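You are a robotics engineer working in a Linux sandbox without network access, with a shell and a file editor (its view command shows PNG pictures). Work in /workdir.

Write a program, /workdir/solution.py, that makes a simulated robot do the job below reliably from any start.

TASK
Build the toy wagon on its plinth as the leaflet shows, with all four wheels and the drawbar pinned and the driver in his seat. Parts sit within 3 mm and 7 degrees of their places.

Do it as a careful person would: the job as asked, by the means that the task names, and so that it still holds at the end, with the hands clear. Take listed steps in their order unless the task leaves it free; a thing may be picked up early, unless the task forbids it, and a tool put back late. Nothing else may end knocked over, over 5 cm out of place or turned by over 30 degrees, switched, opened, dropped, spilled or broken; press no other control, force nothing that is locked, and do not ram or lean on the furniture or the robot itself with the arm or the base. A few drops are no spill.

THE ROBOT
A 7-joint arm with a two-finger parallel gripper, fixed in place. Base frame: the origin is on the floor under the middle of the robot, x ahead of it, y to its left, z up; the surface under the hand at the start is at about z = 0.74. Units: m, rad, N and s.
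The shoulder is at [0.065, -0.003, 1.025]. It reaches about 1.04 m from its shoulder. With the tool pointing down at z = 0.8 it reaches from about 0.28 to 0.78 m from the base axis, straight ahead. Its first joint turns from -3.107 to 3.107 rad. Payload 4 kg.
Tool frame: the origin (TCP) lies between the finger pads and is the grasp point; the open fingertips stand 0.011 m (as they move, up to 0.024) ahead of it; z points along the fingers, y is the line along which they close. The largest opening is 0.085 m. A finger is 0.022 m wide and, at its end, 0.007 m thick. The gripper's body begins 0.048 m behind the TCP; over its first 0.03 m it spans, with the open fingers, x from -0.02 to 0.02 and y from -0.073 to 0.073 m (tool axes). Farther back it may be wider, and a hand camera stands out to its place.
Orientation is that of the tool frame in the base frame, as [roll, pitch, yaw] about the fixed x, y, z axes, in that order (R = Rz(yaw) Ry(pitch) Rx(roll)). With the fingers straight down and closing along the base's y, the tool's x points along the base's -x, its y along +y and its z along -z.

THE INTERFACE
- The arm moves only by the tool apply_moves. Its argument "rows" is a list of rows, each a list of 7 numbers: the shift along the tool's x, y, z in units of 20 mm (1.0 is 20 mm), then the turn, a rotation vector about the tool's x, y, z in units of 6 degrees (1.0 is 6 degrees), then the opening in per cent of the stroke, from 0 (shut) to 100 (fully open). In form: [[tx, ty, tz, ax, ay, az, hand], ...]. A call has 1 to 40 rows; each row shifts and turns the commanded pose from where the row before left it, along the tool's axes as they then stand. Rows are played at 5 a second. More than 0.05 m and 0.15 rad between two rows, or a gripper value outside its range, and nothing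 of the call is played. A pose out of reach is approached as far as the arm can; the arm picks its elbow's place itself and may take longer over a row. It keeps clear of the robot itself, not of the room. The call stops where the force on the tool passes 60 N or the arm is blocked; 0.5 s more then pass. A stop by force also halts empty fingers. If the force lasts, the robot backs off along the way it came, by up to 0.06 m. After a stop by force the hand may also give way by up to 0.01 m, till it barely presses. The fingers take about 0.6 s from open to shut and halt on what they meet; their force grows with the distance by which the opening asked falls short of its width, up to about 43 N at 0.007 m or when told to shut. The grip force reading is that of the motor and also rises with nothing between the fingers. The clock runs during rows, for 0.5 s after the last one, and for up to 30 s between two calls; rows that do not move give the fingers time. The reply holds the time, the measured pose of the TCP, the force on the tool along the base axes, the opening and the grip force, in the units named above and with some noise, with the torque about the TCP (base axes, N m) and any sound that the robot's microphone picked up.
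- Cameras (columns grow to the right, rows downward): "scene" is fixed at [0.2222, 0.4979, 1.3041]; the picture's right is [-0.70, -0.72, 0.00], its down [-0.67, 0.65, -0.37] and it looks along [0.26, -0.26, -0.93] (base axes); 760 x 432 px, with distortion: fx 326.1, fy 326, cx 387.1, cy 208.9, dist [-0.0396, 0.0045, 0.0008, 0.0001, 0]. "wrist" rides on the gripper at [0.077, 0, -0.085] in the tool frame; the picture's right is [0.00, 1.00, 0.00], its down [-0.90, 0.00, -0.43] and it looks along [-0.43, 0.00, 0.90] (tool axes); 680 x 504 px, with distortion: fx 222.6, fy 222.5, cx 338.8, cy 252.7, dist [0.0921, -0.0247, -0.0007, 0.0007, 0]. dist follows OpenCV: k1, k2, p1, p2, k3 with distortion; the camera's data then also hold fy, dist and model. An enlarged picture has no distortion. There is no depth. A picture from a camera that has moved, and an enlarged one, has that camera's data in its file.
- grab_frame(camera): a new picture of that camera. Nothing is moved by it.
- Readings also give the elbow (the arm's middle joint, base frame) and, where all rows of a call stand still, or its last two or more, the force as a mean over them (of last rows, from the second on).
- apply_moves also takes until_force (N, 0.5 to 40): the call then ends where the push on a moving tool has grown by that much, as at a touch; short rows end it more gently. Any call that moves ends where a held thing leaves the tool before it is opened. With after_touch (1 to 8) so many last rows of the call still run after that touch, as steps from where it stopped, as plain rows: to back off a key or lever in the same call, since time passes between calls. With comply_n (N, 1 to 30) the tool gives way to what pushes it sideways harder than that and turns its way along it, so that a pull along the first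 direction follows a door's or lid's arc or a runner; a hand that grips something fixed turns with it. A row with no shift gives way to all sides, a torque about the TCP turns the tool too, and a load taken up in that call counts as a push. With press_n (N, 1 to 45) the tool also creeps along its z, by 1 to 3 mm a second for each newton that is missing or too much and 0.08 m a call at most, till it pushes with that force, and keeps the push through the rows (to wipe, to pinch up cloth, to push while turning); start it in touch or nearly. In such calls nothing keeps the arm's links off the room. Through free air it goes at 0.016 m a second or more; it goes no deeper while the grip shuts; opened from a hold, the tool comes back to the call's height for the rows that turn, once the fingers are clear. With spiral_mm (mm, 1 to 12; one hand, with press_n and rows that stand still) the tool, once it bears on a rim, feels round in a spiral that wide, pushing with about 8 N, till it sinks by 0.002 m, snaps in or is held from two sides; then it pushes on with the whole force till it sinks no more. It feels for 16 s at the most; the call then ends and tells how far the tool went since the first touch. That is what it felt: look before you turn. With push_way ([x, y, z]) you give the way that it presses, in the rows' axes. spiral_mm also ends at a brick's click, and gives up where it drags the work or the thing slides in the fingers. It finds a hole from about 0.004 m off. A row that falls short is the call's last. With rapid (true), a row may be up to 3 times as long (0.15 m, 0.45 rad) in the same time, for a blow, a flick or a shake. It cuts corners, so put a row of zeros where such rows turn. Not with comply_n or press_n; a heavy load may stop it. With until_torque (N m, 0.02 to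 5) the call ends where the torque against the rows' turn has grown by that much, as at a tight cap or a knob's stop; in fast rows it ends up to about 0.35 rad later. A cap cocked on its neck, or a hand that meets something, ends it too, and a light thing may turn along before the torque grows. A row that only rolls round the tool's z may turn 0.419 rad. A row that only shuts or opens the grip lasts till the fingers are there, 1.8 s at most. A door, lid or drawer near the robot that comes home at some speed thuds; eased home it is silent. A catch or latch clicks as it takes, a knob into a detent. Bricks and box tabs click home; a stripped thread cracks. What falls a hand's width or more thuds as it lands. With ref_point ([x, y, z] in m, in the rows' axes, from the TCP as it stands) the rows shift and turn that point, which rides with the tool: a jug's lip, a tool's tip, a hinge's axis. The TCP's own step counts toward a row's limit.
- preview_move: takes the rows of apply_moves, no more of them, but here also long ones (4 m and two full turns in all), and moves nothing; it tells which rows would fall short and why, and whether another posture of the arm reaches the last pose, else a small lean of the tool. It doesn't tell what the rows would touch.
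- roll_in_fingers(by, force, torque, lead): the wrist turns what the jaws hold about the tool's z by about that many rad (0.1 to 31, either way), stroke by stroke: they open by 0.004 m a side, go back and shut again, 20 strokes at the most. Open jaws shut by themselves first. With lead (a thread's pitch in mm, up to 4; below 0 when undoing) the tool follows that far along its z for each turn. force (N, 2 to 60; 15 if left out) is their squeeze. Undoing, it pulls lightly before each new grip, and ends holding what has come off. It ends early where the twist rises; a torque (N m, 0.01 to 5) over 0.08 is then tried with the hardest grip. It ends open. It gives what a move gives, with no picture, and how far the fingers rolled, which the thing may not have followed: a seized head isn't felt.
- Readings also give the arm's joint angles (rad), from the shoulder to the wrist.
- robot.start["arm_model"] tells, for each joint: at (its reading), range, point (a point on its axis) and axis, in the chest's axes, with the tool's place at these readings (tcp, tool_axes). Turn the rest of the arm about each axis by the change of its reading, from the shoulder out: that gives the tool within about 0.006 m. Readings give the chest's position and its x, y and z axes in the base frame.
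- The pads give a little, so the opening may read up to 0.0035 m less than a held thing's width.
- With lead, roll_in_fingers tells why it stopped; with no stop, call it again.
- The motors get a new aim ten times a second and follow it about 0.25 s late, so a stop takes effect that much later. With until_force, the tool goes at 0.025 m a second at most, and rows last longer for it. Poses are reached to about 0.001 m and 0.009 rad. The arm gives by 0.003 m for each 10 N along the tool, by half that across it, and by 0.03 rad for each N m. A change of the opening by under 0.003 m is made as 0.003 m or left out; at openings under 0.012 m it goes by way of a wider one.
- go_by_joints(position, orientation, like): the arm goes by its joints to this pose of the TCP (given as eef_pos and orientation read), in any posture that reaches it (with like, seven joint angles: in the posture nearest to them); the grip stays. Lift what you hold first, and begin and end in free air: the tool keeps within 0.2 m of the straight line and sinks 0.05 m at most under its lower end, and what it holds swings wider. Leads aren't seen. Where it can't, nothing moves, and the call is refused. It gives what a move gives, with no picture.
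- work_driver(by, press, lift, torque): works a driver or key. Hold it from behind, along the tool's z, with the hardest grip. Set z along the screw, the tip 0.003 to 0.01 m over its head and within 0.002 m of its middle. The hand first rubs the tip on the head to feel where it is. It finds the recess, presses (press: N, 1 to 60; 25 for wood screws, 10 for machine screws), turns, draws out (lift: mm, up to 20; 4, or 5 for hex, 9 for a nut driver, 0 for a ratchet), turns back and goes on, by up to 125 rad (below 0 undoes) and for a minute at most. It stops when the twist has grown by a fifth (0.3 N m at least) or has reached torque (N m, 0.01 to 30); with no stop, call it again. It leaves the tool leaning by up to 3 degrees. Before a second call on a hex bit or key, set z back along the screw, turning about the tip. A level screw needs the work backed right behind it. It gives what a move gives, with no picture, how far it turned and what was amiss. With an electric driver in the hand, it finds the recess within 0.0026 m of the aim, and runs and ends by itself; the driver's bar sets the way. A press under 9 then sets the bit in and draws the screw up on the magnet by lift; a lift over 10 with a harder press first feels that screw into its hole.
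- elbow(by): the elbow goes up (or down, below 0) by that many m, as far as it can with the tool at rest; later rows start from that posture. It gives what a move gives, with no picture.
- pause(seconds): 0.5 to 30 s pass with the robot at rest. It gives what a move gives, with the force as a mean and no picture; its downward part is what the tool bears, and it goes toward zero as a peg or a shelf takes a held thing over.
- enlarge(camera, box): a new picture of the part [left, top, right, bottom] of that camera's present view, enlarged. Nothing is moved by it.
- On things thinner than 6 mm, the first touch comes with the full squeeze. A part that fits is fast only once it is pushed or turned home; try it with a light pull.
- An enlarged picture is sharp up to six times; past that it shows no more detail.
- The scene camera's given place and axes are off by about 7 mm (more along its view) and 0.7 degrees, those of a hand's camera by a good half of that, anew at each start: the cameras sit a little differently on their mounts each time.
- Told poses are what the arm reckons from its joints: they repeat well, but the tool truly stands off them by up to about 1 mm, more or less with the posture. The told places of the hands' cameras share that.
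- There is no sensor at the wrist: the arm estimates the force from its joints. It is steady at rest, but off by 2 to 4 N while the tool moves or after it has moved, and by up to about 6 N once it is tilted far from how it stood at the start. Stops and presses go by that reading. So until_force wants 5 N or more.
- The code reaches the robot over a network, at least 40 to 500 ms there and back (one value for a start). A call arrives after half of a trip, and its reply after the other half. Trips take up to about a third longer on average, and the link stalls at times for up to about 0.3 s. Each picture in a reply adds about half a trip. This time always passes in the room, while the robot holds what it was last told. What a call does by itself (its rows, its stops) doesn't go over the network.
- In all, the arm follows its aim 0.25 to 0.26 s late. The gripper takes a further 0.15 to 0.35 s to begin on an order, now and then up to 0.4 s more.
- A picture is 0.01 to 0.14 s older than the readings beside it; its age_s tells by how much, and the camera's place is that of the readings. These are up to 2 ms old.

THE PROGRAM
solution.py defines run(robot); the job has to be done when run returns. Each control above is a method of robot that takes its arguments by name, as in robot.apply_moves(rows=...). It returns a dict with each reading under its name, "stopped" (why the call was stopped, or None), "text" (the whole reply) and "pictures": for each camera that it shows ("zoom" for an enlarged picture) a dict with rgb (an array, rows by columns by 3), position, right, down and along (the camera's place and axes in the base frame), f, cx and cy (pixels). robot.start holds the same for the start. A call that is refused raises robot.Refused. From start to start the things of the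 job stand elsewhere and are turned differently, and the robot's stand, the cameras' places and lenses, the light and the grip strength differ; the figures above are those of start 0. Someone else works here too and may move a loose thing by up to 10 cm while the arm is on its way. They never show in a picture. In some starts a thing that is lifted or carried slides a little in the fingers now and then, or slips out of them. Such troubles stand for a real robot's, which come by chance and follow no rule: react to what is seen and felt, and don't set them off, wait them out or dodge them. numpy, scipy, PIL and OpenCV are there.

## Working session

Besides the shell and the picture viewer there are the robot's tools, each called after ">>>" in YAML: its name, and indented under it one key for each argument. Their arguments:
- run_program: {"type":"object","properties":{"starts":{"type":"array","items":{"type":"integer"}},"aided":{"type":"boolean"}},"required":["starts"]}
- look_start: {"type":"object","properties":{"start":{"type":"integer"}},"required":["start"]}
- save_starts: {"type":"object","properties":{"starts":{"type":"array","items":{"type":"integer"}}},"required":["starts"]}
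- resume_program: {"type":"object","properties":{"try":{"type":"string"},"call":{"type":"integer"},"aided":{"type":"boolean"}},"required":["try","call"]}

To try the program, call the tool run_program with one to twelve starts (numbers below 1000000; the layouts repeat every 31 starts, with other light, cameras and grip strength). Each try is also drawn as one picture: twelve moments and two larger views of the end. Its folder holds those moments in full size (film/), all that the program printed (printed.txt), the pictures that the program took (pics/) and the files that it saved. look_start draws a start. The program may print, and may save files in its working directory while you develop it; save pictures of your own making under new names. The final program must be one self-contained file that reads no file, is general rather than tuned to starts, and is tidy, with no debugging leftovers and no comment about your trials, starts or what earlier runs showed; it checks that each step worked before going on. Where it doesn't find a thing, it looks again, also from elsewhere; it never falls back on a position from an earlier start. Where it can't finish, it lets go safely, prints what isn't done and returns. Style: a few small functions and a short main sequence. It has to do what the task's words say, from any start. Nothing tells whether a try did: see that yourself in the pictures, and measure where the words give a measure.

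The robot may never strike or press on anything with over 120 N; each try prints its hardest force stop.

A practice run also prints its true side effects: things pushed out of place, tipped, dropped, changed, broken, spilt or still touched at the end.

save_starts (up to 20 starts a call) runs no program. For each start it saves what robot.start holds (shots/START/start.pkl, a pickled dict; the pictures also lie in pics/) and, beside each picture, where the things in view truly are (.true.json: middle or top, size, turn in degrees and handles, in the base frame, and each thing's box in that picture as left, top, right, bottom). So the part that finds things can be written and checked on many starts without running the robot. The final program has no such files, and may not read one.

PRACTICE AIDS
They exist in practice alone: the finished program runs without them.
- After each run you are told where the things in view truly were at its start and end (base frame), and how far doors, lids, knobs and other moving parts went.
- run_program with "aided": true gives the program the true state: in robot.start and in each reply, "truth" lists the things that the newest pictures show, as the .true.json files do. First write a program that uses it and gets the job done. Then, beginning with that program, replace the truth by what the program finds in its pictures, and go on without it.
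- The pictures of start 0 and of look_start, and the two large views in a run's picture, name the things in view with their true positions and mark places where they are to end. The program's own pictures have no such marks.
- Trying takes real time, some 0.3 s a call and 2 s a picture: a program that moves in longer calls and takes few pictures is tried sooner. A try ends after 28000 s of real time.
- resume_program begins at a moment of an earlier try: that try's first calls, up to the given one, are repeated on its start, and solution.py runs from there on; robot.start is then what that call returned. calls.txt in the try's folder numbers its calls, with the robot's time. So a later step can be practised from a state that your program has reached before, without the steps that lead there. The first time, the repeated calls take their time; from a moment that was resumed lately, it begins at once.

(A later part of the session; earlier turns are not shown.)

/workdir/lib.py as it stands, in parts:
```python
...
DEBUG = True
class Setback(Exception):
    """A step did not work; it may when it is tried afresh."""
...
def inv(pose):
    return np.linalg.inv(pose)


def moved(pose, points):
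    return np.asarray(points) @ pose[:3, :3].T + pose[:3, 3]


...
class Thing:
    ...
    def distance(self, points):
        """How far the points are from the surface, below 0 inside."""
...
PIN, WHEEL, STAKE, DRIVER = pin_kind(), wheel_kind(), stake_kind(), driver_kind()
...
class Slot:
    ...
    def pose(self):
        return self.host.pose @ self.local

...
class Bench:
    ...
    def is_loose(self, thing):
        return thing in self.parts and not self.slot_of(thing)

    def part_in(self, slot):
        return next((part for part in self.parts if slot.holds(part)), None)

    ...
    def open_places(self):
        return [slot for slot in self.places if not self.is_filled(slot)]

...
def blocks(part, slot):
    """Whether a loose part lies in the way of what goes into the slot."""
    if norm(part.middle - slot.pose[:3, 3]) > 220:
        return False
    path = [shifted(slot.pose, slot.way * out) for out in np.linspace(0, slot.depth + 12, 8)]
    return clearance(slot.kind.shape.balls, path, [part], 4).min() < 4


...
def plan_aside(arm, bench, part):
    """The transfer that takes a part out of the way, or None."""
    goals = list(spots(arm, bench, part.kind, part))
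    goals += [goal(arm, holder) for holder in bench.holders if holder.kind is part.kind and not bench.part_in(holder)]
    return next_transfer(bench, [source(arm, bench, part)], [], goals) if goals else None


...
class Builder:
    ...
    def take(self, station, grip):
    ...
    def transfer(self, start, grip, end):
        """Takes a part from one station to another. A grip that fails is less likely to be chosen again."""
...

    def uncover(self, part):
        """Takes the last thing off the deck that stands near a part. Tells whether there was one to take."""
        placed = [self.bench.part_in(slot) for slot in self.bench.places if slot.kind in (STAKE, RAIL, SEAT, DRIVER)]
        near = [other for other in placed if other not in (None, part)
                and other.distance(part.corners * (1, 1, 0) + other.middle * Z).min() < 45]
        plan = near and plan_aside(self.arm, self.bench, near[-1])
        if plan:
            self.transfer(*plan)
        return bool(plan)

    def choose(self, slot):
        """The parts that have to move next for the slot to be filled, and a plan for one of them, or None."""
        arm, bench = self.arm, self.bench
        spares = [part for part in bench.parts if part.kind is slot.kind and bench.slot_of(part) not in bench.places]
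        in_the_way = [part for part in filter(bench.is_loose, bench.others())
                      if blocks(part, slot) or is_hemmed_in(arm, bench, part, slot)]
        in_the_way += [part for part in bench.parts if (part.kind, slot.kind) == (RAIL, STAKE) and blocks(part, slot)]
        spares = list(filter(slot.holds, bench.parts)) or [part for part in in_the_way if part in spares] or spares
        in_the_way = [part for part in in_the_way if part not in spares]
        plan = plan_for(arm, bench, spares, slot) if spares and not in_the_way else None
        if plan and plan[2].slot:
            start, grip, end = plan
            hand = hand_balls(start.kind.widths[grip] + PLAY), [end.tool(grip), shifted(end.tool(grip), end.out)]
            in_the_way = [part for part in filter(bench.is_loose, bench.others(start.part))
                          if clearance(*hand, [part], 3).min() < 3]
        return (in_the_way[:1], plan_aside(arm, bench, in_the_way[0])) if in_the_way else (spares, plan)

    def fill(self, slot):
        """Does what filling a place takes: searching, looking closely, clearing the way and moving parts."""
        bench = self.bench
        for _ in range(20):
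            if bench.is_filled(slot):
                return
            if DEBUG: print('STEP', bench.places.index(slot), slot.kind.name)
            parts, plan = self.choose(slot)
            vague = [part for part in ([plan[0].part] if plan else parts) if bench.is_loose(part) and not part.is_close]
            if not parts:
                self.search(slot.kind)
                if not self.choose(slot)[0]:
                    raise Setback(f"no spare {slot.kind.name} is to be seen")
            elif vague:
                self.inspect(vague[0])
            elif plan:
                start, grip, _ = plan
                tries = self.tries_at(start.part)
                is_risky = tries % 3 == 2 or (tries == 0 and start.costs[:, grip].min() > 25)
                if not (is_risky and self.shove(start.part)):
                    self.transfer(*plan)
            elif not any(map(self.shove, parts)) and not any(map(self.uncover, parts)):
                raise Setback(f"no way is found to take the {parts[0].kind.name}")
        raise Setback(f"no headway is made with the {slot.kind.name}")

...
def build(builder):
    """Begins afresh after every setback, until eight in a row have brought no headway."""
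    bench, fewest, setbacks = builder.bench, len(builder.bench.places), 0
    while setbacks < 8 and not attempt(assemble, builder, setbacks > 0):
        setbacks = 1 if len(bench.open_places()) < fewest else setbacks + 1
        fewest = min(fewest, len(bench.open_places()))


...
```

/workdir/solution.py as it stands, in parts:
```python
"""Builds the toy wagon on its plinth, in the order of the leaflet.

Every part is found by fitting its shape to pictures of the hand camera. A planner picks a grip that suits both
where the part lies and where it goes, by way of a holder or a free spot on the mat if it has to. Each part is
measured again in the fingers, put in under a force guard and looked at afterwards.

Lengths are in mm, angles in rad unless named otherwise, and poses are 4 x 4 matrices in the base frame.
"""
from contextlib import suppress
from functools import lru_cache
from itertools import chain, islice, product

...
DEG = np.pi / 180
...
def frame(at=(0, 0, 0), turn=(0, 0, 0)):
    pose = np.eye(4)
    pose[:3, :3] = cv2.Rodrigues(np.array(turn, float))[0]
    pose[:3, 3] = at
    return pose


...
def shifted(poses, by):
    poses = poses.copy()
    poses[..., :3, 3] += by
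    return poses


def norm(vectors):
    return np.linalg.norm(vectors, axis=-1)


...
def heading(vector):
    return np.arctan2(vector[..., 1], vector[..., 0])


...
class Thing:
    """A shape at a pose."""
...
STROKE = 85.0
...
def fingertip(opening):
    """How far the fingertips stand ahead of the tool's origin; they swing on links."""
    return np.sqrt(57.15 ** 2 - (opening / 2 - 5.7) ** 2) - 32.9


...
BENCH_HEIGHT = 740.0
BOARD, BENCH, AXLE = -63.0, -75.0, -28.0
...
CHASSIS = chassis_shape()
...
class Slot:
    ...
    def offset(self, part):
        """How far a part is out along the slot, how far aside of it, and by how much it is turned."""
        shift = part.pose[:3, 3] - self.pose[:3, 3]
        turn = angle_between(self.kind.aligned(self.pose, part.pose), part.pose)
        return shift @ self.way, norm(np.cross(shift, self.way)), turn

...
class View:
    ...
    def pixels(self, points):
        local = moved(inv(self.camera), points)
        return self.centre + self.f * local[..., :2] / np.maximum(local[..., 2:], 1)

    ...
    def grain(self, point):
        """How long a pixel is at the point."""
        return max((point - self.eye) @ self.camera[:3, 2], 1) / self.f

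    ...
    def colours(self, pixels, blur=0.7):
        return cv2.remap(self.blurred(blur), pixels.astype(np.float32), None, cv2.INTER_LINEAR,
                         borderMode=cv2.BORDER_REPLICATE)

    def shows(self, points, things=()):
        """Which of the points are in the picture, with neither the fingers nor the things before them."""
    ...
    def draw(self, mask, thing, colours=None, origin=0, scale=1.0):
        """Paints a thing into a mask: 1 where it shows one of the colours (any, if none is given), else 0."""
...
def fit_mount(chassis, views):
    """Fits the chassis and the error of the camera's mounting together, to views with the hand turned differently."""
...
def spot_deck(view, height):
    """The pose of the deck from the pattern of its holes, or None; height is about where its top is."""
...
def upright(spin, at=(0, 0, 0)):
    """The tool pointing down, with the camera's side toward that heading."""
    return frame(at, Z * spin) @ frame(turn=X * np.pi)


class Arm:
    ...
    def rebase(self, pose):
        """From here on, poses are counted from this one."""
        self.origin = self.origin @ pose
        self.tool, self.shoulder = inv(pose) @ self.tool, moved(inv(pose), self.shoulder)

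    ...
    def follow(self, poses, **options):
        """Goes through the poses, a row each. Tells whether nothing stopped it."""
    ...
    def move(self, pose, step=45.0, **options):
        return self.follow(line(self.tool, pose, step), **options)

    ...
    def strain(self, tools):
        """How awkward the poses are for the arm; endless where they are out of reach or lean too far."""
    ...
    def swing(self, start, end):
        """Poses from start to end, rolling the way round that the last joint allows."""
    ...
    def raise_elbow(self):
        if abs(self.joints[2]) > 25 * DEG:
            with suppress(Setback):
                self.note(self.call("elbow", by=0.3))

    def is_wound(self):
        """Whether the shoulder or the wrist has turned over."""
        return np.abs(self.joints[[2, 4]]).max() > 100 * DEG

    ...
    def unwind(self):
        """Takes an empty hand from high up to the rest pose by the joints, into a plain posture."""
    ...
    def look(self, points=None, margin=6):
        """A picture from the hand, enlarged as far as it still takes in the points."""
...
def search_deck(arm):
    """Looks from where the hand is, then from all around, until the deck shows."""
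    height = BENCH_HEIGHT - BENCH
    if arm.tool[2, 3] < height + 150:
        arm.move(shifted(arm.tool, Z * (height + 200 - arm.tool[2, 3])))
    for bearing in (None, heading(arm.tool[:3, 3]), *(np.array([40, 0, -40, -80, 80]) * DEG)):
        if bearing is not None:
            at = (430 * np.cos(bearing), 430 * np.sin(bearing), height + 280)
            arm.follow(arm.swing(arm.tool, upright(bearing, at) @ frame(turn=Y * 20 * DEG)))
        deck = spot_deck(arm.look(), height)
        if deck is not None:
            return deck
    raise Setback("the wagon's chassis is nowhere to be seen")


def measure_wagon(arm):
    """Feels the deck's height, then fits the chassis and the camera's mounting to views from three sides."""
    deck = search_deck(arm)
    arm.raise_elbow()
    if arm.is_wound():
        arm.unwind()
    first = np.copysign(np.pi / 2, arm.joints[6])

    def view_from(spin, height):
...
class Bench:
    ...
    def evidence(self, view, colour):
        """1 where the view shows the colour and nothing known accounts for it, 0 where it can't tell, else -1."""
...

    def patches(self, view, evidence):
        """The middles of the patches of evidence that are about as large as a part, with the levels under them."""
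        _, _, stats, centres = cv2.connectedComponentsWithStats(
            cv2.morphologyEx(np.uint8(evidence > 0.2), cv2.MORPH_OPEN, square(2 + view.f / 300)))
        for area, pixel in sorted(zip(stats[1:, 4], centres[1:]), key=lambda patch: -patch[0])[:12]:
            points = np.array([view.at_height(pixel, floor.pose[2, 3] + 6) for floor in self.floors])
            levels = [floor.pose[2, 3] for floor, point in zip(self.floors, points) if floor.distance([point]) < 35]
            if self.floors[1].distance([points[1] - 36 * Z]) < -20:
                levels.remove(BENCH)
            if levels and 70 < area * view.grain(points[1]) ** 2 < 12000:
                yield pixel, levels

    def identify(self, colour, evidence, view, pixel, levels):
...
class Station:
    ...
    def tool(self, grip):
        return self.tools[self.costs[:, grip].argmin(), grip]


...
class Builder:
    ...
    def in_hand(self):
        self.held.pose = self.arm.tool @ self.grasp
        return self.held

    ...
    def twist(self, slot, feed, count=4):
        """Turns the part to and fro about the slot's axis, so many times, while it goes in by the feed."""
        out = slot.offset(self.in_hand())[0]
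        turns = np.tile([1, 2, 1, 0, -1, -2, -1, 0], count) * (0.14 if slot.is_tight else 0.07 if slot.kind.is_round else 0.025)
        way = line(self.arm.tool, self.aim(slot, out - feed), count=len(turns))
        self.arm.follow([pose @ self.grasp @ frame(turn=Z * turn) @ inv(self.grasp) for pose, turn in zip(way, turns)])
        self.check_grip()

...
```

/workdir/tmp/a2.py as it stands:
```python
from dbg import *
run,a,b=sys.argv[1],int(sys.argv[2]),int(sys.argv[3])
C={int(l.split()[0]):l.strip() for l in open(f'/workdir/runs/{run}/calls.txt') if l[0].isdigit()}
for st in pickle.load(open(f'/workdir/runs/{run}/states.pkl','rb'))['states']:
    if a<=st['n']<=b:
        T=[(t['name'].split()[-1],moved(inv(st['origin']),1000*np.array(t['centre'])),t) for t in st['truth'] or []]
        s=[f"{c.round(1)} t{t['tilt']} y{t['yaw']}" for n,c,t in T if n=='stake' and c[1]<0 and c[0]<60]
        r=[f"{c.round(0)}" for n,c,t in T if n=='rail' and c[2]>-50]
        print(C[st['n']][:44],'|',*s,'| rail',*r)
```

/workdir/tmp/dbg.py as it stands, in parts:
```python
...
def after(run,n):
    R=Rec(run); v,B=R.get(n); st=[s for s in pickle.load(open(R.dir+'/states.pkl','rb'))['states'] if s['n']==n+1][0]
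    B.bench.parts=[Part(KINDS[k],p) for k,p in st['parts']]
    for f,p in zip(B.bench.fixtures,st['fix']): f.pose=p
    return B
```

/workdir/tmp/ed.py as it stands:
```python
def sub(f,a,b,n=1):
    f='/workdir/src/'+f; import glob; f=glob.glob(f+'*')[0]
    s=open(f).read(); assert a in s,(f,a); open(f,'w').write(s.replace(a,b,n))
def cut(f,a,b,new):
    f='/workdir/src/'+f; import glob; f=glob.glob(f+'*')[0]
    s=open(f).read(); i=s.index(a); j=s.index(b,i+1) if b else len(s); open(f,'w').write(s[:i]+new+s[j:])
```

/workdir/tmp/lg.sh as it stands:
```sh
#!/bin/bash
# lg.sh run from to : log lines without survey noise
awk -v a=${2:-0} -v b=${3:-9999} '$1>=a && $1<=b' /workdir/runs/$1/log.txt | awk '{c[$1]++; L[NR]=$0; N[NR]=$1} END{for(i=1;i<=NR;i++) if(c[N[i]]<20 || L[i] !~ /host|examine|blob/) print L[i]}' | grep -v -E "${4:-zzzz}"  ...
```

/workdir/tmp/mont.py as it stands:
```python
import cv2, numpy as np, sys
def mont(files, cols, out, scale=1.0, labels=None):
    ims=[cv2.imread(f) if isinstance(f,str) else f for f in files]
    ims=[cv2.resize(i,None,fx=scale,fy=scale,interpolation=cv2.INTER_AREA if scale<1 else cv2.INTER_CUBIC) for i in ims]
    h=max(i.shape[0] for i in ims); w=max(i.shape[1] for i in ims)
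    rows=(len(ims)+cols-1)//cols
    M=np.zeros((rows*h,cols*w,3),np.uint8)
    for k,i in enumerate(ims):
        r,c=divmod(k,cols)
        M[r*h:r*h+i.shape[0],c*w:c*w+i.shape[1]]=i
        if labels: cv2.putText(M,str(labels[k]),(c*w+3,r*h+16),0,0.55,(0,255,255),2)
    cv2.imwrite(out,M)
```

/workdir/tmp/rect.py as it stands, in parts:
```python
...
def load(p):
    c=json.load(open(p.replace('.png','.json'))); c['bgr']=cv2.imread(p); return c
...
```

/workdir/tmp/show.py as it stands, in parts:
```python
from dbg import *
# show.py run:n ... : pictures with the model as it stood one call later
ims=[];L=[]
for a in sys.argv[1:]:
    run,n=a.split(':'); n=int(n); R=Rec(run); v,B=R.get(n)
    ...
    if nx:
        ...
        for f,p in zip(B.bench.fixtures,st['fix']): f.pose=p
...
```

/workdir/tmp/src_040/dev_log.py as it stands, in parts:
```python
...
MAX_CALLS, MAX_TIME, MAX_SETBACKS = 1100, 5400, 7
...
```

View /workdir/tmp/a.png

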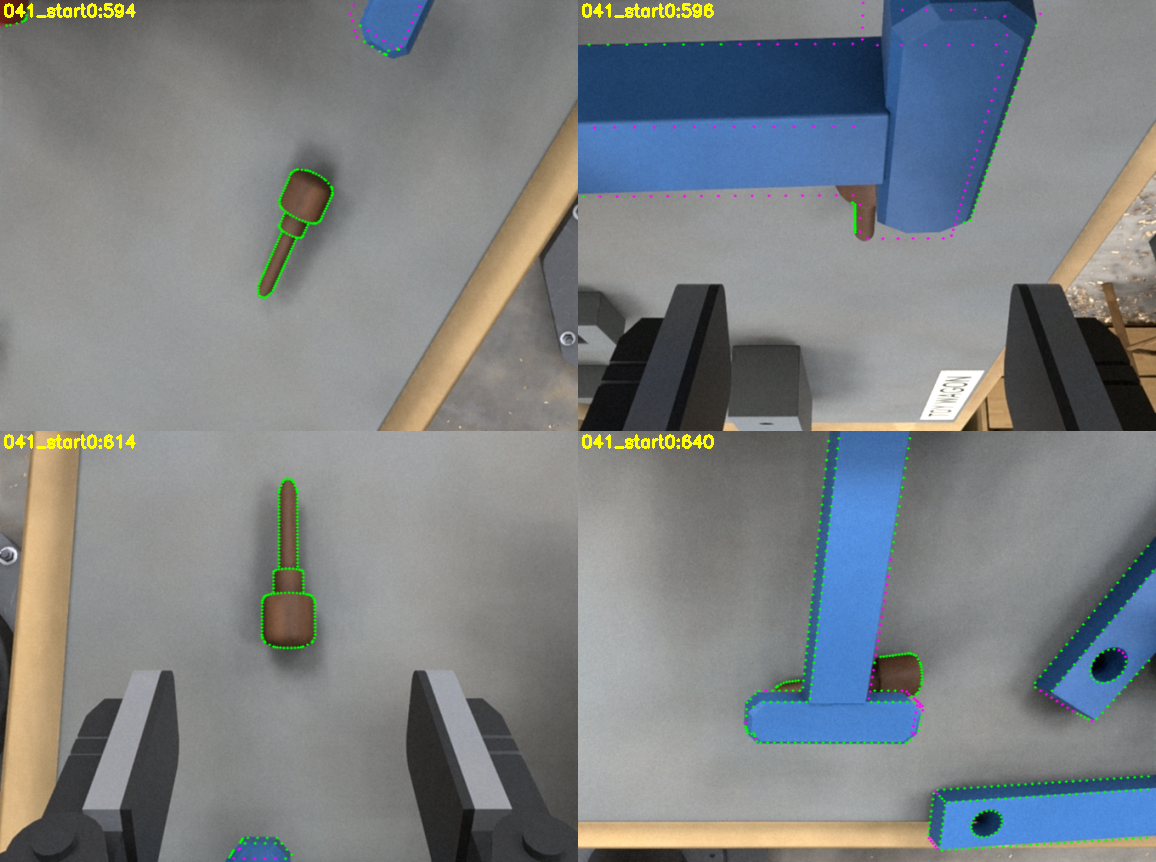

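```bash
cd /workdir; tmp/lg.sh 041_start29 340 440 'host|track|blob|loose|STEP' | cut -c1-150 | head -70; echo; tmp/lg.sh 041_start29 845 866 'host|track|blob|loose|STEP|examine (wheel|linch)' | cut -c1-150; cd tmp; python3 a2.py 041_start29 850 864 | cut -c1-200 | head -20
```

```text
 359 route 32.6 [([-56, -174, -56], 15, [-130, -265, -52]), ([-130, -265, -60], 0, [62, -78, -48])]
 363 route 32.4 [([-55, -175, -56], 15, [-130, -265, -52]), ([-130, -265, -60], 0, [62, -78, -48])]
 369 shut 13.6 of 14 [0.1 -0.1 -0.7] [-0.6 1. 0.5]
 374 in hand [-0.2 0. -0.1] [-0.4 -0.8 0.6] 0.96 1
 377 stopped: row 6: force
 377 pushed [26.5 0.9 0.3] of 26 [0.1 0. -1.7]
 379 in hand [0.2 0.2 0.3] [0.1 0.1 -0.7] 0.95 1
 382 stopped: row 5: force
 382 pushed [26.5 0.9 0.1] of 26 [2.3 -0. 0.3]
 384 in hand [0.2 0.3 0.2] [-0.4 -0. 0.4] 0.9 1
 387 stopped: row 5: force
 387 pushed [26.1 1.1 0.5] of 26 [1.8 0.8 -0.7]
 389 in hand [0.2 -0.1 0.2] [0. 0.2 0.3] 0.88 1
 392 stopped: row 5: force
 392 pushed [26.8 0.5 0.3] of 26 [-0. 0.3 0.1]
 394 in hand [0.1 0.2 0.1] [-0.3 0.3 0.5] 0.88 1
 397 stopped: row 5: force
 397 pushed [26.4 0.4 0.5] of 26 [0.9 1. 1. ]
 399 in hand [0.1 0.3 0.1] [-0.1 -0. -0.2] 0.85 1
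 402 stopped: row 5: force
 402 pushed [26.3 1.1 0.4] of 26 [-0.6 0.2 -0.9]
 404 in hand [0. 0.1 0.1] [-0.2 -0. 0.5] 0.85 1
 407 stopped: row 5: force
 407 pushed [25.6 0.1 0.4] of 26 [1.7 0.8 -1.2]
 408 Setback: the linchpin does not go in
 410 stopped: row 18: force
 428 route 27.8 [([-170, 202, -57], 8, [-130, 265, -52]), ([-130, 265, -60], 0, [62, -78, -48])]
 432 route 28.5 [([-170, 201, -61], 10, [-130, 265, -52]), ([-130, 265, -60], 0, [62, -78, -48])]
 438 shut 14 of 14 [0.5 -0. 0.5] [-0.4 1.8 2.9]

 848 shut 14.8 of 15 [-0.2 0.7 0.5] [-1.2 2.2 4.7]
 852 in hand [0.2 0. 0.1] [0.4 0.1 0.3] 0.85 1
 855 pushed [0.7 0.4 0.1] of 12 [2. 1.9 2.2]
 859 examine stake [-8. -28. -12.] [-1. 0.3 0.4] 0.91
 864 Setback: the stake has left its place
850 2019.4 s apply_moves | [ -7.6 -28.4  61.4] t1 y11.0 | rail
851 2021.1 s apply_moves | [ -7.6 -28.4  40.4] t0 y11.0 | rail
852 2021.2 s enlarge | [ -7.6 -28.4  40.4] t0 y11.0 | rail
853 2022.6 s apply_moves | [ -7.7 -27.   39.4] t0 y11.0 | rail
854 2023.9 s apply_moves | [ -9.1 -27.1  35.4] t0 y11.0 | rail
855 2026.6 s apply_moves | [ -8.3 -27.8  22.4] t0 y11.0 | rail
856 2027.9 s apply_moves | [ -8.3 -27.8  22.4] t0 y11.0 | rail
857 2029.3 s apply_moves | [ -8.3 -27.8  22.4] t0 y11.0 | rail
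858 2030.6 s apply_moves | [ -8.3 -27.8  22.4] t0 y11.0 | rail
859 2030.8 s enlarge | [ -8.3 -27.8  22.4] t0 y11.0 | rail
860 2032.7 s elbow | [ -8.3 -27.8  22.4] t0 y11.0 | rail
861 2036.8 s apply_moves | [ -8.3 -27.8  22.4] t0 y11.0 | rail
862 2037.0 s enlarge | [ -8.3 -27.8  22.4] t0 y11.0 | rail
863 2044.4 s apply_moves | [ -8.3 -27.8  22.4] t0 y11.0 | rail
864 2044.5 s enlarge | [ -8.3 -27.8  22.4] t0 y11.0 | rail
```

```bash
cd /workdir; tmp/lg.sh 041_start29 369 380 'zzz' | cut -c1-150 ; tmp/lg.sh 041_start29 680 866 'host|track|loose|STEP|examine (wheel|linch|draw|seat)|route' | cut -c1-150; cd tmp; python3 show.py 041_start29:374 041_start29:379 041_start29:394 041_start29:864; python3 - <<'E'
from dbg import *
d=pickle.load(open('/workdir/runs/041_start29/states.pkl','rb'))
for st in d['states']:
    if 372<=st['n']<=408 and st['call']!='enlarge':
        for t in st['truth']:
            c=moved(inv(st['origin']),1000*np.array(t['centre']))
            if 'linch' in t['name'] and c[2]>-30 and c[1]<-200: print(st['n'],c.round(1),t['tilt'],end='; ')
E
```

```text
 369 shut 13.6 of 14 [0.1 -0.1 -0.7] [-0.6 1. 0.5]
 374 (loose [-0.2 0. 0.6] [-0.3 -4.4 0.4] 0.96 0.96
 374 in hand [-0.2 0. -0.1] [-0.4 -0.8 0.6] 0.96 1
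 374 host [0.1 0.3 -0. ] 0.01 0.98
 377 stopped: row 6: force
 377 pushed [26.5 0.9 0.3] of 26 [0.1 0. -1.7]
 379 (loose [0.1 0.1 1.4] [0.1 -3.3 -0.4] 0.96 0.95
 379 in hand [0.2 0.2 0.3] [0.1 0.1 -0.7] 0.95 1
 379 host [-0.1 0.1 -0.1] 0.06 0.96
 681 slid [-0.2 -0.2 0. ] 0.87
 681 twisted [18.3 0.4 0.1] sunk -0.1 [-0.5 1.2 5.4] ('wooden linch', array([-87.1, -0.1, 15.4]), 0)
 683 slid [-0.8 -0. 0.5] 0.88
 683 twisted [15.6 0.2 0.2] sunk -0 [-0.9 2. 2.7] ('wooden linch', array([-87.1, -0.1, 13.4]), 0)
 685 slid [-0.3 -0.3 0.2] 0.86
 685 twisted [12.6 0.2 0.3] sunk 0.1 [-0.8 0.4 7.4] ('wooden linch', array([-87.1, -0.1, 10.4]), 0)
 687 slid [-0.6 -0.1 -0.3] 0.85
 687 twisted [9.2 0.1 0.1] sunk 0.1 [-1.4 1.2 6.6] ('wooden linch', array([-87.1, -0.1, 7.4]), 0)
 689 slid [-0.4 -0.3 0.4] 0.77
 689 twisted [6.4 0.3 0.2] sunk 0 [0.3 2.3 5.4] ('wooden linch', array([-87.1, -0.1, 3.4]), 0)
 691 slid [-0.6 -0.4 -0.8] 0.87
 691 twisted [2.2 0. 0.1] sunk -0 [0.4 0.7 5.8] ('wooden linch', array([-87.1, -0.1, 0.4]), 0)
 693 slid [0. 0. 1.4] 0.92
 693 twisted [0.5 0.3 0.2] sunk -0 [-1.6 3.2 5.4] ('wooden linch', array([-87.1, -0.1, -2.6]), 0)
 695 slid [-0.4 0.1 0. ] 0.92
 695 twisted [0.7 0.3 0.1] sunk -0.2 [-1.2 0.8 12.7] ('wooden linch', array([-87.1, -0.1, -2.6]), 0)
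 701 examine stake [5. 299. -59.] [-0.5 0.7 0.1] 0.98
 705 shut 14.8 of 15 [-0.2 0.6 -0.3] [-1.2 1.7 1.1]
 707 stopped: row 10: the held thing left the tool; the command
 707 Setback: the stake has slipped out of the fingers
 722 examine stake [-40. 300. -59.] [-0.4 0.4 0.2] 0.94
 726 shut 14.8 of 15 [-0.1 0. -0.4] [0.3 2. 1.9]
 730 in hand [-0.3 0.4 -0.3] [0.2 0.4 -0.4] 0.82 1
 733 pushed [0.5 0.1 0.2] of 12 [-0.6 1.1 4.6]
 737 examine stake [82. 28. -12.] [-0.5 0.2 0.5] 0.82
 739 examine stake [6. 345. -59.] [-0.5 0.8 0.2] 0.93
 743 shut 14.8 of 15 [0.2 -0.2 -1.5] [-0.2 0.4 1.1]
 747 in hand [-0.3 0.5 -0.2] [0. 0.1 -0.4] 0.79 1
 750 pushed [0.6 0.1 0. ] of 12 [-3.2 -0.7 4.2]
 754 examine stake [82. -28. -12.] [-0.6 0.3 0.4] 0.83
 756 examine stake [-40. 345. -59.] [-0.5 0.3 0.2] 0.93
 760 shut 14.8 of 15 [-0. -0.2 0.5] [-0. 1.9 0.4]
 762 DROP stake
 763 stopped: a made drop
 763 Setback: the stake has slipped out of the fingers
 781 blob stake [-15.1 121.4 -55.6] [1. -0.07 -0. ] 0.94
 787 shut 14.8 of 15 [-0.4 -0.7 -0.4] [0.2 -0. 3.7]
 800 blob stake [-169.3 90.5 -55.6] [1. 0.04 -0. ] 0.95
 800 blob stake [-61.1 62.1 -61.3] [0.91 0. 0.42] 0
 806 shut 14.8 of 15 [0.2 0.3 -0.4] [-1. -0.1 -1.2]
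 810 in hand [0.1 -0. 0.1] [-0. -1.2 0.1] 0.76 1
 813 stopped: row 6: force
 813 pushed [12.9 0.7 0.5] of 12 [-1.2 3.3 0.9]
 815 pushed [1.5 0.4 0.1] of 12 [-1.5 1.6 6.9]
 819 examine stake [-8. 28. -12.] [0.4 0.4 0.1] 0.85
 824 blob stake [92. 84.9 -55.7] [1. -0.01 0. ] 0.87
 826 examine stake [82. 28. -12.] [-0.1 0.3 0.4] 0.91
 830 shut 14.8 of 15 [-0.1 0.6 -1. ] [-0. 2.1 1.7]
 835 in hand [-0.3 -0.1 -0.2] [0.5 -0.4 -0.2] 0.97 1
 838 pushed [2.7 0.1 0.1] of 12 [0.7 2.2 2.5]
 842 examine stake [5. 300. -59.] [-0.5 0.3 0.1] 0.97
 844 examine stake [5. 300. -59.] [-0.6 0.4 0.1] 0.97
 848 shut 14.8 of 15 [-0.2 0.7 0.5] [-1.2 2.2 4.7]
 852 in hand [0.2 0. 0.1] [0.4 0.1 0.3] 0.85 1
 855 pushed [0.7 0.4 0.1] of 12 [2. 1.9 2.2]
 859 examine stake [-8. -28. -12.] [-1. 0.3 0.4] 0.91
 864 Setback: the stake has left its place
041_start29:374 [('wooden linchpin', array([-129.9, -268. ,   -3.6]), 4, 42)] [-129.75 -265.77   -3.88]
041_start29:379 [('wooden linchpin', array([-130.7, -267.4,   -4.6]), 3, 42)] [-129.78 -263.92   -4.58]
041_start29:394 [('wooden linchpin', array([-129.9, -268. ,   -4.6]), 3, 42)] [-130.91 -264.44   -4.66]
372 [-129.3 -267.3   16.4] 4; 373 [-129.9 -268.    -3.6] 4; 375 [-130.7 -267.4   -6.6] 3; 376 [-129.3 -267.3   -8.6] 3; 377 [-129.4 -265.8  -10.6] 3; 378 [-130.7 -267.4   -4.6] 3; 380 [-129.9 -268.    -6.6] 3; 381 [-131.1 -269.6   -8.6] 3; 382 [-131.1 -269.6  -10.6] 3; 383 [-130.1 -266.6   -4.6] 3; 385 [-130.1 -266.6   -6.6] 3; 386 [-130.2 -265.2   -9.6] 3; 387 [-130.2 -265.2  -10.6] 4; 388 [-129.9 -268.    -3.6] 2; 390 [-131.5 -266.8   -6.6] 3; 391 [-132.7 -268.4  -10.6] 3; 392 [-132.1 -267.6  -10.6] 4; 393 [-129.9 -268.    -4.6] 3; 395 [-129.1 -268.7   -6.6] 4; 396 [-129.9 -268.    -8.6] 4; 397 [-129.1 -268.7  -10.6] 3; 398 [-129.9 -268.    -4.6] 4;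 400 [-132.4 -271.2   -6.6] 4; 401 [-131.  -271.    -8.6] 3; 402 [-131.  -271.   -10.6] 3; 403 [-130.5 -268.8   -4.6] 4; 405 [-129.4 -265.8   -5.6] 4; 406 [-129.4 -265.8   -8.6] 4; 407 [-130.2 -265.2  -10.6] 3; 408 [-130.5 -268.8   -3.6] 4; 
```

View /workdir/tmp/a.png

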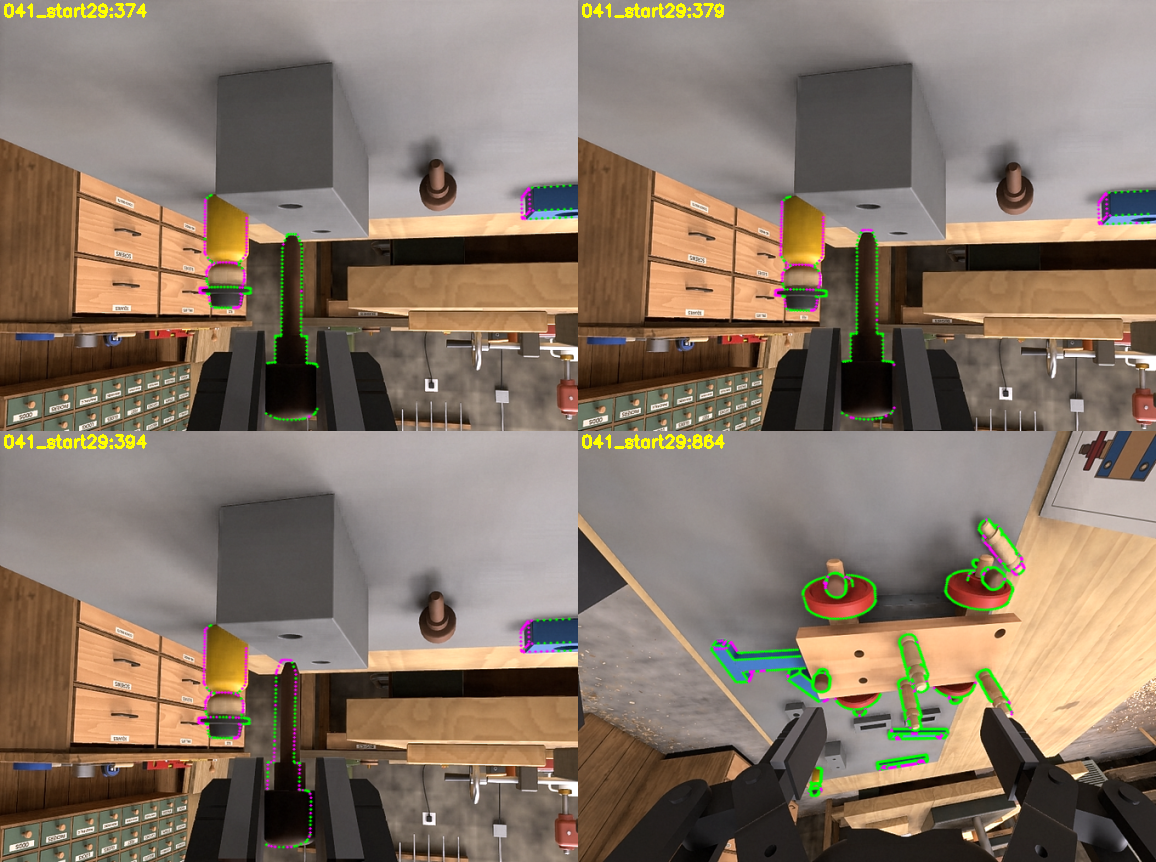

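```bash
cd /workdir && python3 - <<'E'
import sys; sys.path.insert(0,'tmp')
from ed import *
cut('70','    def uncover(self, part):','    def choose(','''    def uncover(self, part):
        """Takes off the wagon the last unpinned thing that sits near a part. Tells whether there was one to take."""
        bench = self.bench
        pins = [other for other in bench.parts if other.kind is PIN and not bench.is_loose(other)]
        placed = [bench.part_in(slot) for slot in bench.places if not any(blocks(pin, slot) for pin in pins)]
        near = [other for other in placed if other not in (None, part)
                and other.distance(part.corners * (1, 1, 0) + other.middle * Z).min() < 45]
        plan = near and plan_aside(self.arm, bench, near[-1])
        if plan:
            self.transfer(*plan)
        return bool(plan)

''')
sub('70','''                start, grip, _ = plan
                tries''','''                start, grip, end = plan
                if end.slot is slot and slot.is_tight and slot is not bench.open_places()[0]:
                    raise Setback(f"the {bench.open_places()[0].kind.name} has to go back on first")
                tries''')
E
cat > src/dev_x.py <<'E'
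RESUME=('041_start0',640)
MAX_CALLS=400; MAX_TIME=2500
E
./build.sh src/dev_log.py src/dev_x.py; cd tmp; python3 - <<'E'
from dbg import *
B=after('041_start0',640); b=B.bench
parts,plan=B.choose(b.places[9]); print([p.middle for p in parts],plan)
B.transfer=lambda a,g,e: print('transfer',a.part.kind.name,a.part.middle,g,e.pose[:3,3],a.out,a.costs[:,g].min())
print(B.uncover(parts[0]))
E
```

```text
[array([-173.72,  -12.98,  -57.65])] None
  route 9.6 [([-88.0, 0.0, -21.0], 9, [-150.0, 56.0, -58.0])]
transfer drawbar [-127.38    0.25  -22.1 ] 9 [-150.5    56.23  -58.  ] [-29.96  -0.    -0.  ] 0.00405874961531803
True
```

>>> resume_program:
  try: "041_start0"
  call: 640
  aided: true

```text
start 0: the program ran to its end; ended at 2072 s after 344 calls; force stops 0; side effects: none; picture: runs/042_start0/film.png
truly, at the start (base frame, m): wooden linchpin middle [0.345, 0.687, 0.759], turned 57.0 degrees; wooden linchpin middle [0.373, 0.537, 0.759], turned -121.0 degrees; wooden linchpin middle [0.527, 0.524, 0.759], turned -134.0 degrees; wooden linchpin middle [0.719, 0.109, 0.759], turned 172.0 degrees; wagon wheel middle [0.394, 0.476, 0.783], turned 41.0 degrees; wagon wheel middle [0.462, 0.535, 0.783], turned 41.0 degrees; wagon wheel middle [0.65, 0.182, 0.783], turned 41.0 degrees; wagon wheel middle [0.718, 0.241, 0.783], turned 41.0 degrees; turned stake middle [0.304, 0.597, 0.789], turned -49.0 degrees; turned stake middle [0.338, 0.626, 0.789], turned -49.0 degrees; turned stake middle [0.334, 0.563, 0.789], turned -49.0 degrees; turned stake middle [0.368, 0.592, 0.789], turned -49.0 degrees; side rail middle [0.541, 0.191, 0.757], turned 102.0 degrees; side rail middle [0.468, 0.131, 0.757], turned -135.0 degrees; drawbar middle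 [0.186, 0.497, 0.757], turned -90.0 degrees; wagon seat middle [0.442, 0.25, 0.773], turned 98.0 degrees
truly, at the end (base frame, m): wooden linchpin middle [0.494, 0.305, 0.812], turned 111.0 degrees; wooden linchpin middle [0.463, 0.38, 0.79], turned -127.0 degrees; wooden linchpin middle [0.658, 0.344, 0.79], turned 74.0 degrees; wooden linchpin middle [0.556, 0.461, 0.79], turned 8.0 degrees; wagon wheel middle [0.474, 0.367, 0.787], turned 41.0 degrees; wagon wheel middle [0.568, 0.448, 0.787], turned -139.0 degrees; wagon wheel middle [0.553, 0.276, 0.787], turned 41.0 degrees; wagon wheel middle [0.647, 0.357, 0.787], turned 41.0 degrees; turned stake middle [0.536, 0.378, 0.837], turned -80.0 degrees; turned stake middle [0.641, 0.395, 0.837], turned -54.0 degrees; turned stake middle [0.573, 0.336, 0.837], turned 85.0 degrees; turned stake middle [0.604, 0.437, 0.837], turned -96.0 degrees; side rail middle [0.607, 0.365, 0.864], turned -49.0 degrees; side rail middle [0.571, 0.407, 0.864], turned -49.0 degrees; drawbar middle [0.464, 0.278, 0.792], turned -49.0 degrees; wagon seat middle [0.521, 0.328, 0.826], turned -49.0 degrees
685:Setback: the drawbar has to go back on first | 790:Setback: the stake has slipped out of the fingers | 344 calls 651s cpu 68s
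```

```bash
cd /workdir
cat > build.sh <<'E'
#!/bin/bash
# build.sh [dev files...] ; without dev files the DEBUG lines are left out
cd /workdir
python3 - "$@" <<'P'
import glob,sys
body='\n\n'.join(open(f).read() for f in sorted(glob.glob('src/[0-9]*.py')))
open('lib.py','w').write(body)
if len(sys.argv)==1: body=''.join(l for l in body.splitlines(True) if 'DEBUG' not in l)
open('solution.py','w').write('\n\n'.join([body]+[open(f).read() for f in sys.argv[1:]]))
P
python3 -c "import solution"
E
./build.sh; awk 'length>120 {print FILENAME": "FNR": "$0}' solution.py; wc solution.py; python3 -m pyflakes solution.py 2>&1 | head; python3 - <<'E'
import ast,re
s=open('/workdir/solution.py').read(); t=ast.parse(s)
names=[n.name for n in ast.walk(t) if isinstance(n,(ast.FunctionDef,ast.ClassDef))]+[x.id for n in t.body if isinstance(n,ast.Assign) for x in ast.walk(n.targets[0]) if isinstance(x,ast.Name)]+[a.asname or a.name for n in t.body if isinstance(n,(ast.Import,ast.ImportFrom)) for a in n.names]
print('unused',[n for n in names if len(re.findall(r'\b'+n+r'\b',s))<2])
F=[(n.end_lineno-n.lineno+1,n.name) for n in ast.walk(t) if isinstance(n,ast.FunctionDef)]
print(len(F),sorted(F)[-8:])
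for f in ast.walk(t):
    if isinstance(f,ast.FunctionDef):
        st={x.id for x in ast.walk(f) if isinstance(x,ast.Name) and isinstance(x.ctx,ast.Store)}|{a.arg for a in f.args.args}
        ld={x.id for x in ast.walk(f) if isinstance(x,ast.Name) and isinstance(x.ctx,ast.Load)}
        if st-ld-{'_','self'}: print(f.name,st-ld)
E
```

```text
solution.py: 965:         return sum(np.sum(window * view.draw(0 * window, thing, [kind.colour], *crop)) for view, window, *crop in windows)
solution.py: 1216:                 while patch := next((p for p in self.patches(view, evidence[view]) if norm(p[0] - tried).min() > 3), None):
solution.py: 1718:         turns = np.tile([1, 2, 1, 0, -1, -2, -1, 0], count) * (0.14 if slot.is_tight else 0.07 if slot.kind.is_round else 0.025)
  1945  13192 103729 solution.py
python3.13: No module named pyflakes
unused ['run']
188 [(22, 'take'), (23, 'spot_deck'), (25, 'fill'), (26, 'next_transfer'), (27, 'match_edges'), (27, 'tumbled_guesses'), (28, '__init__'), (38, 'measure_wagon')]
```

```bash
cd /workdir && python3 - <<'E'
import sys; sys.path.insert(0,'tmp')
from ed import *
cut('10','"""Builds the toy','from contextlib','''"""Builds the toy wagon on its plinth, in the order of the leaflet.

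Every part is found by fitting its shape to pictures of the hand camera. A planner picks a grip that suits both
where the part lies and where it goes, by way of a holder or a free spot on the board if it has to; a part that
can't be gripped is first pushed or rolled clear. Each part is measured again in the fingers, put in under a force
guard (the snug pins are twisted in) and looked at afterwards. The main sequence is at the end of the file.

Lengths are in mm, angles in rad unless named otherwise, and poses are 4 x 4 matrices: in the base frame until the
chassis has been measured, in the wagon's frame from then on.
"""
''')
sub('50','''        return sum(np.sum(window * view.draw(0 * window, thing, [kind.colour], *crop)) for view, window, *crop in windows)''',
'''        return sum(np.sum(window * view.draw(0 * window, thing, [kind.colour], *crop))
                   for view, window, *crop in windows)''')
sub('50','''    def patches(self, view, evidence):
        """The middles of the patches of evidence that are about as large as a part, with the levels under them."""''',
'''    def next_patch(self, view, evidence, tried):
        """The middle of the largest untried patch of evidence that may be a part, and the levels under it, or None."""''')
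sub('50','''            if levels and 70 < area * view.grain(points[1]) ** 2 < 12000:
                yield pixel, levels
''','''            if levels and 70 < area * view.grain(points[1]) ** 2 < 12000 and norm(pixel - tried).min() > 3:
                return pixel, levels
        return None
''')
sub('50','next((p for p in self.patches(view, evidence[view]) if norm(p[0] - tried).min() > 3), None)','self.next_patch(view, evidence[view], tried)')
sub('70','''        out = slot.offset(self.in_hand())[0]
        turns = np.tile([1, 2, 1, 0, -1, -2, -1, 0], count) * (0.14 if slot.is_tight else 0.07 if slot.kind.is_round else 0.025)
''','''        out, step = slot.offset(self.in_hand())[0], 0.14 if slot.is_tight else 0.07 if slot.kind.is_round else 0.025
        turns = np.tile([1, 2, 1, 0, -1, -2, -1, 0], count) * step
''')
cut('45','def measure_wagon(arm):',None,'''def view_deck(arm, deck, spin, height):
    """A view of the whole chassis, from that height and with the camera's side toward that heading."""
    pose = deck @ upright(spin, (-30, 0, height))
    if not np.isfinite(arm.strain(pose)):
        pose = deck @ frame((-30, 0, height), Y * -12 * DEG) @ upright(spin)
    arm.follow(arm.swing(arm.tool, pose) + [pose] * 2)
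    return arm.look(Thing(CHASSIS, deck).corners, margin=15)


def feel_deck(arm, deck, spin):
    """The height at which the fingertips touch the deck."""
    arm.asked = 30.0
    arm.move(deck @ upright(spin, (-30, 0, fingertip(30) + 16)))
    if arm.move(shifted(arm.tool, -32 * Z), 0.8, until_force=6):
        raise Setback("the deck cannot be felt")
    height, arm.asked = arm.tool[2, 3] - fingertip(arm.opening), STROKE
    arm.move(shifted(arm.tool, 30 * Z))
    return height


def balance_colours(deck, views):
    """Makes the grey board neutral in the views. Gives the tint that it had."""
    chassis = Thing(CHASSIS, deck)
    board = moved(deck, [(x, y, BOARD) for x in range(-200, 100, 10) for y in range(-150, 150, 10)])
    samples = [view.colours(view.pixels(board[view.shows(board, [chassis])])[None]) for view in views]
    tint = np.median(np.hstack(samples)[0], axis=0)
    white = (tint / tint.mean()).astype(np.float32)
    for view in views:
        view.rgb, view.blurs = view.rgb / white, {}
    return white


def measure_wagon(arm):
    """Feels the deck's height, then fits the chassis and the camera's mounting to views from three sides."""
    deck = search_deck(arm)
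    arm.raise_elbow()
    if arm.is_wound():
        arm.unwind()
    first = np.copysign(np.pi / 2, arm.joints[6])
    views = [view_deck(arm, deck, first, 190)]
    deck = spot_deck(views[0], deck[2, 3])
    if deck is None:
        raise Setback("the deck does not show from nearby")
    deck[2, 3] = feel_deck(arm, deck, first)
    views += [view_deck(arm, deck, spin, 55) for spin in (first, 0, -first)]
    white, chassis = balance_colours(deck, views), Thing(CHASSIS, deck)
    error, score = fit_mount(chassis, views)
    if score < 0.6:
        raise Setback("the chassis does not fit the pictures")
    arm.white, arm.mount_error = white, error
    arm.rebase(frame(chassis.pose[:3, 3], Z * heading(chassis.pose[:3, 0])))
''')
sub('45','''    height = BENCH_HEIGHT - BENCH
''','''    height, arm.asked = BENCH_HEIGHT - BENCH, STROKE
''')
E
grep -n 'patches' src/*.py tmp/*.py | head; ./build.sh; awk 'length>120 {print FILENAME": "FNR": "$0}' solution.py; grep -n -i -E 'debug|truth|print\(' solution.py; cp solution.py tmp/solution_clean1.py
```

```text
1943:        print("Setback:", setback)
1962:    print("Not done: " + ", ".join(left) if left else "The wagon is built.")
```

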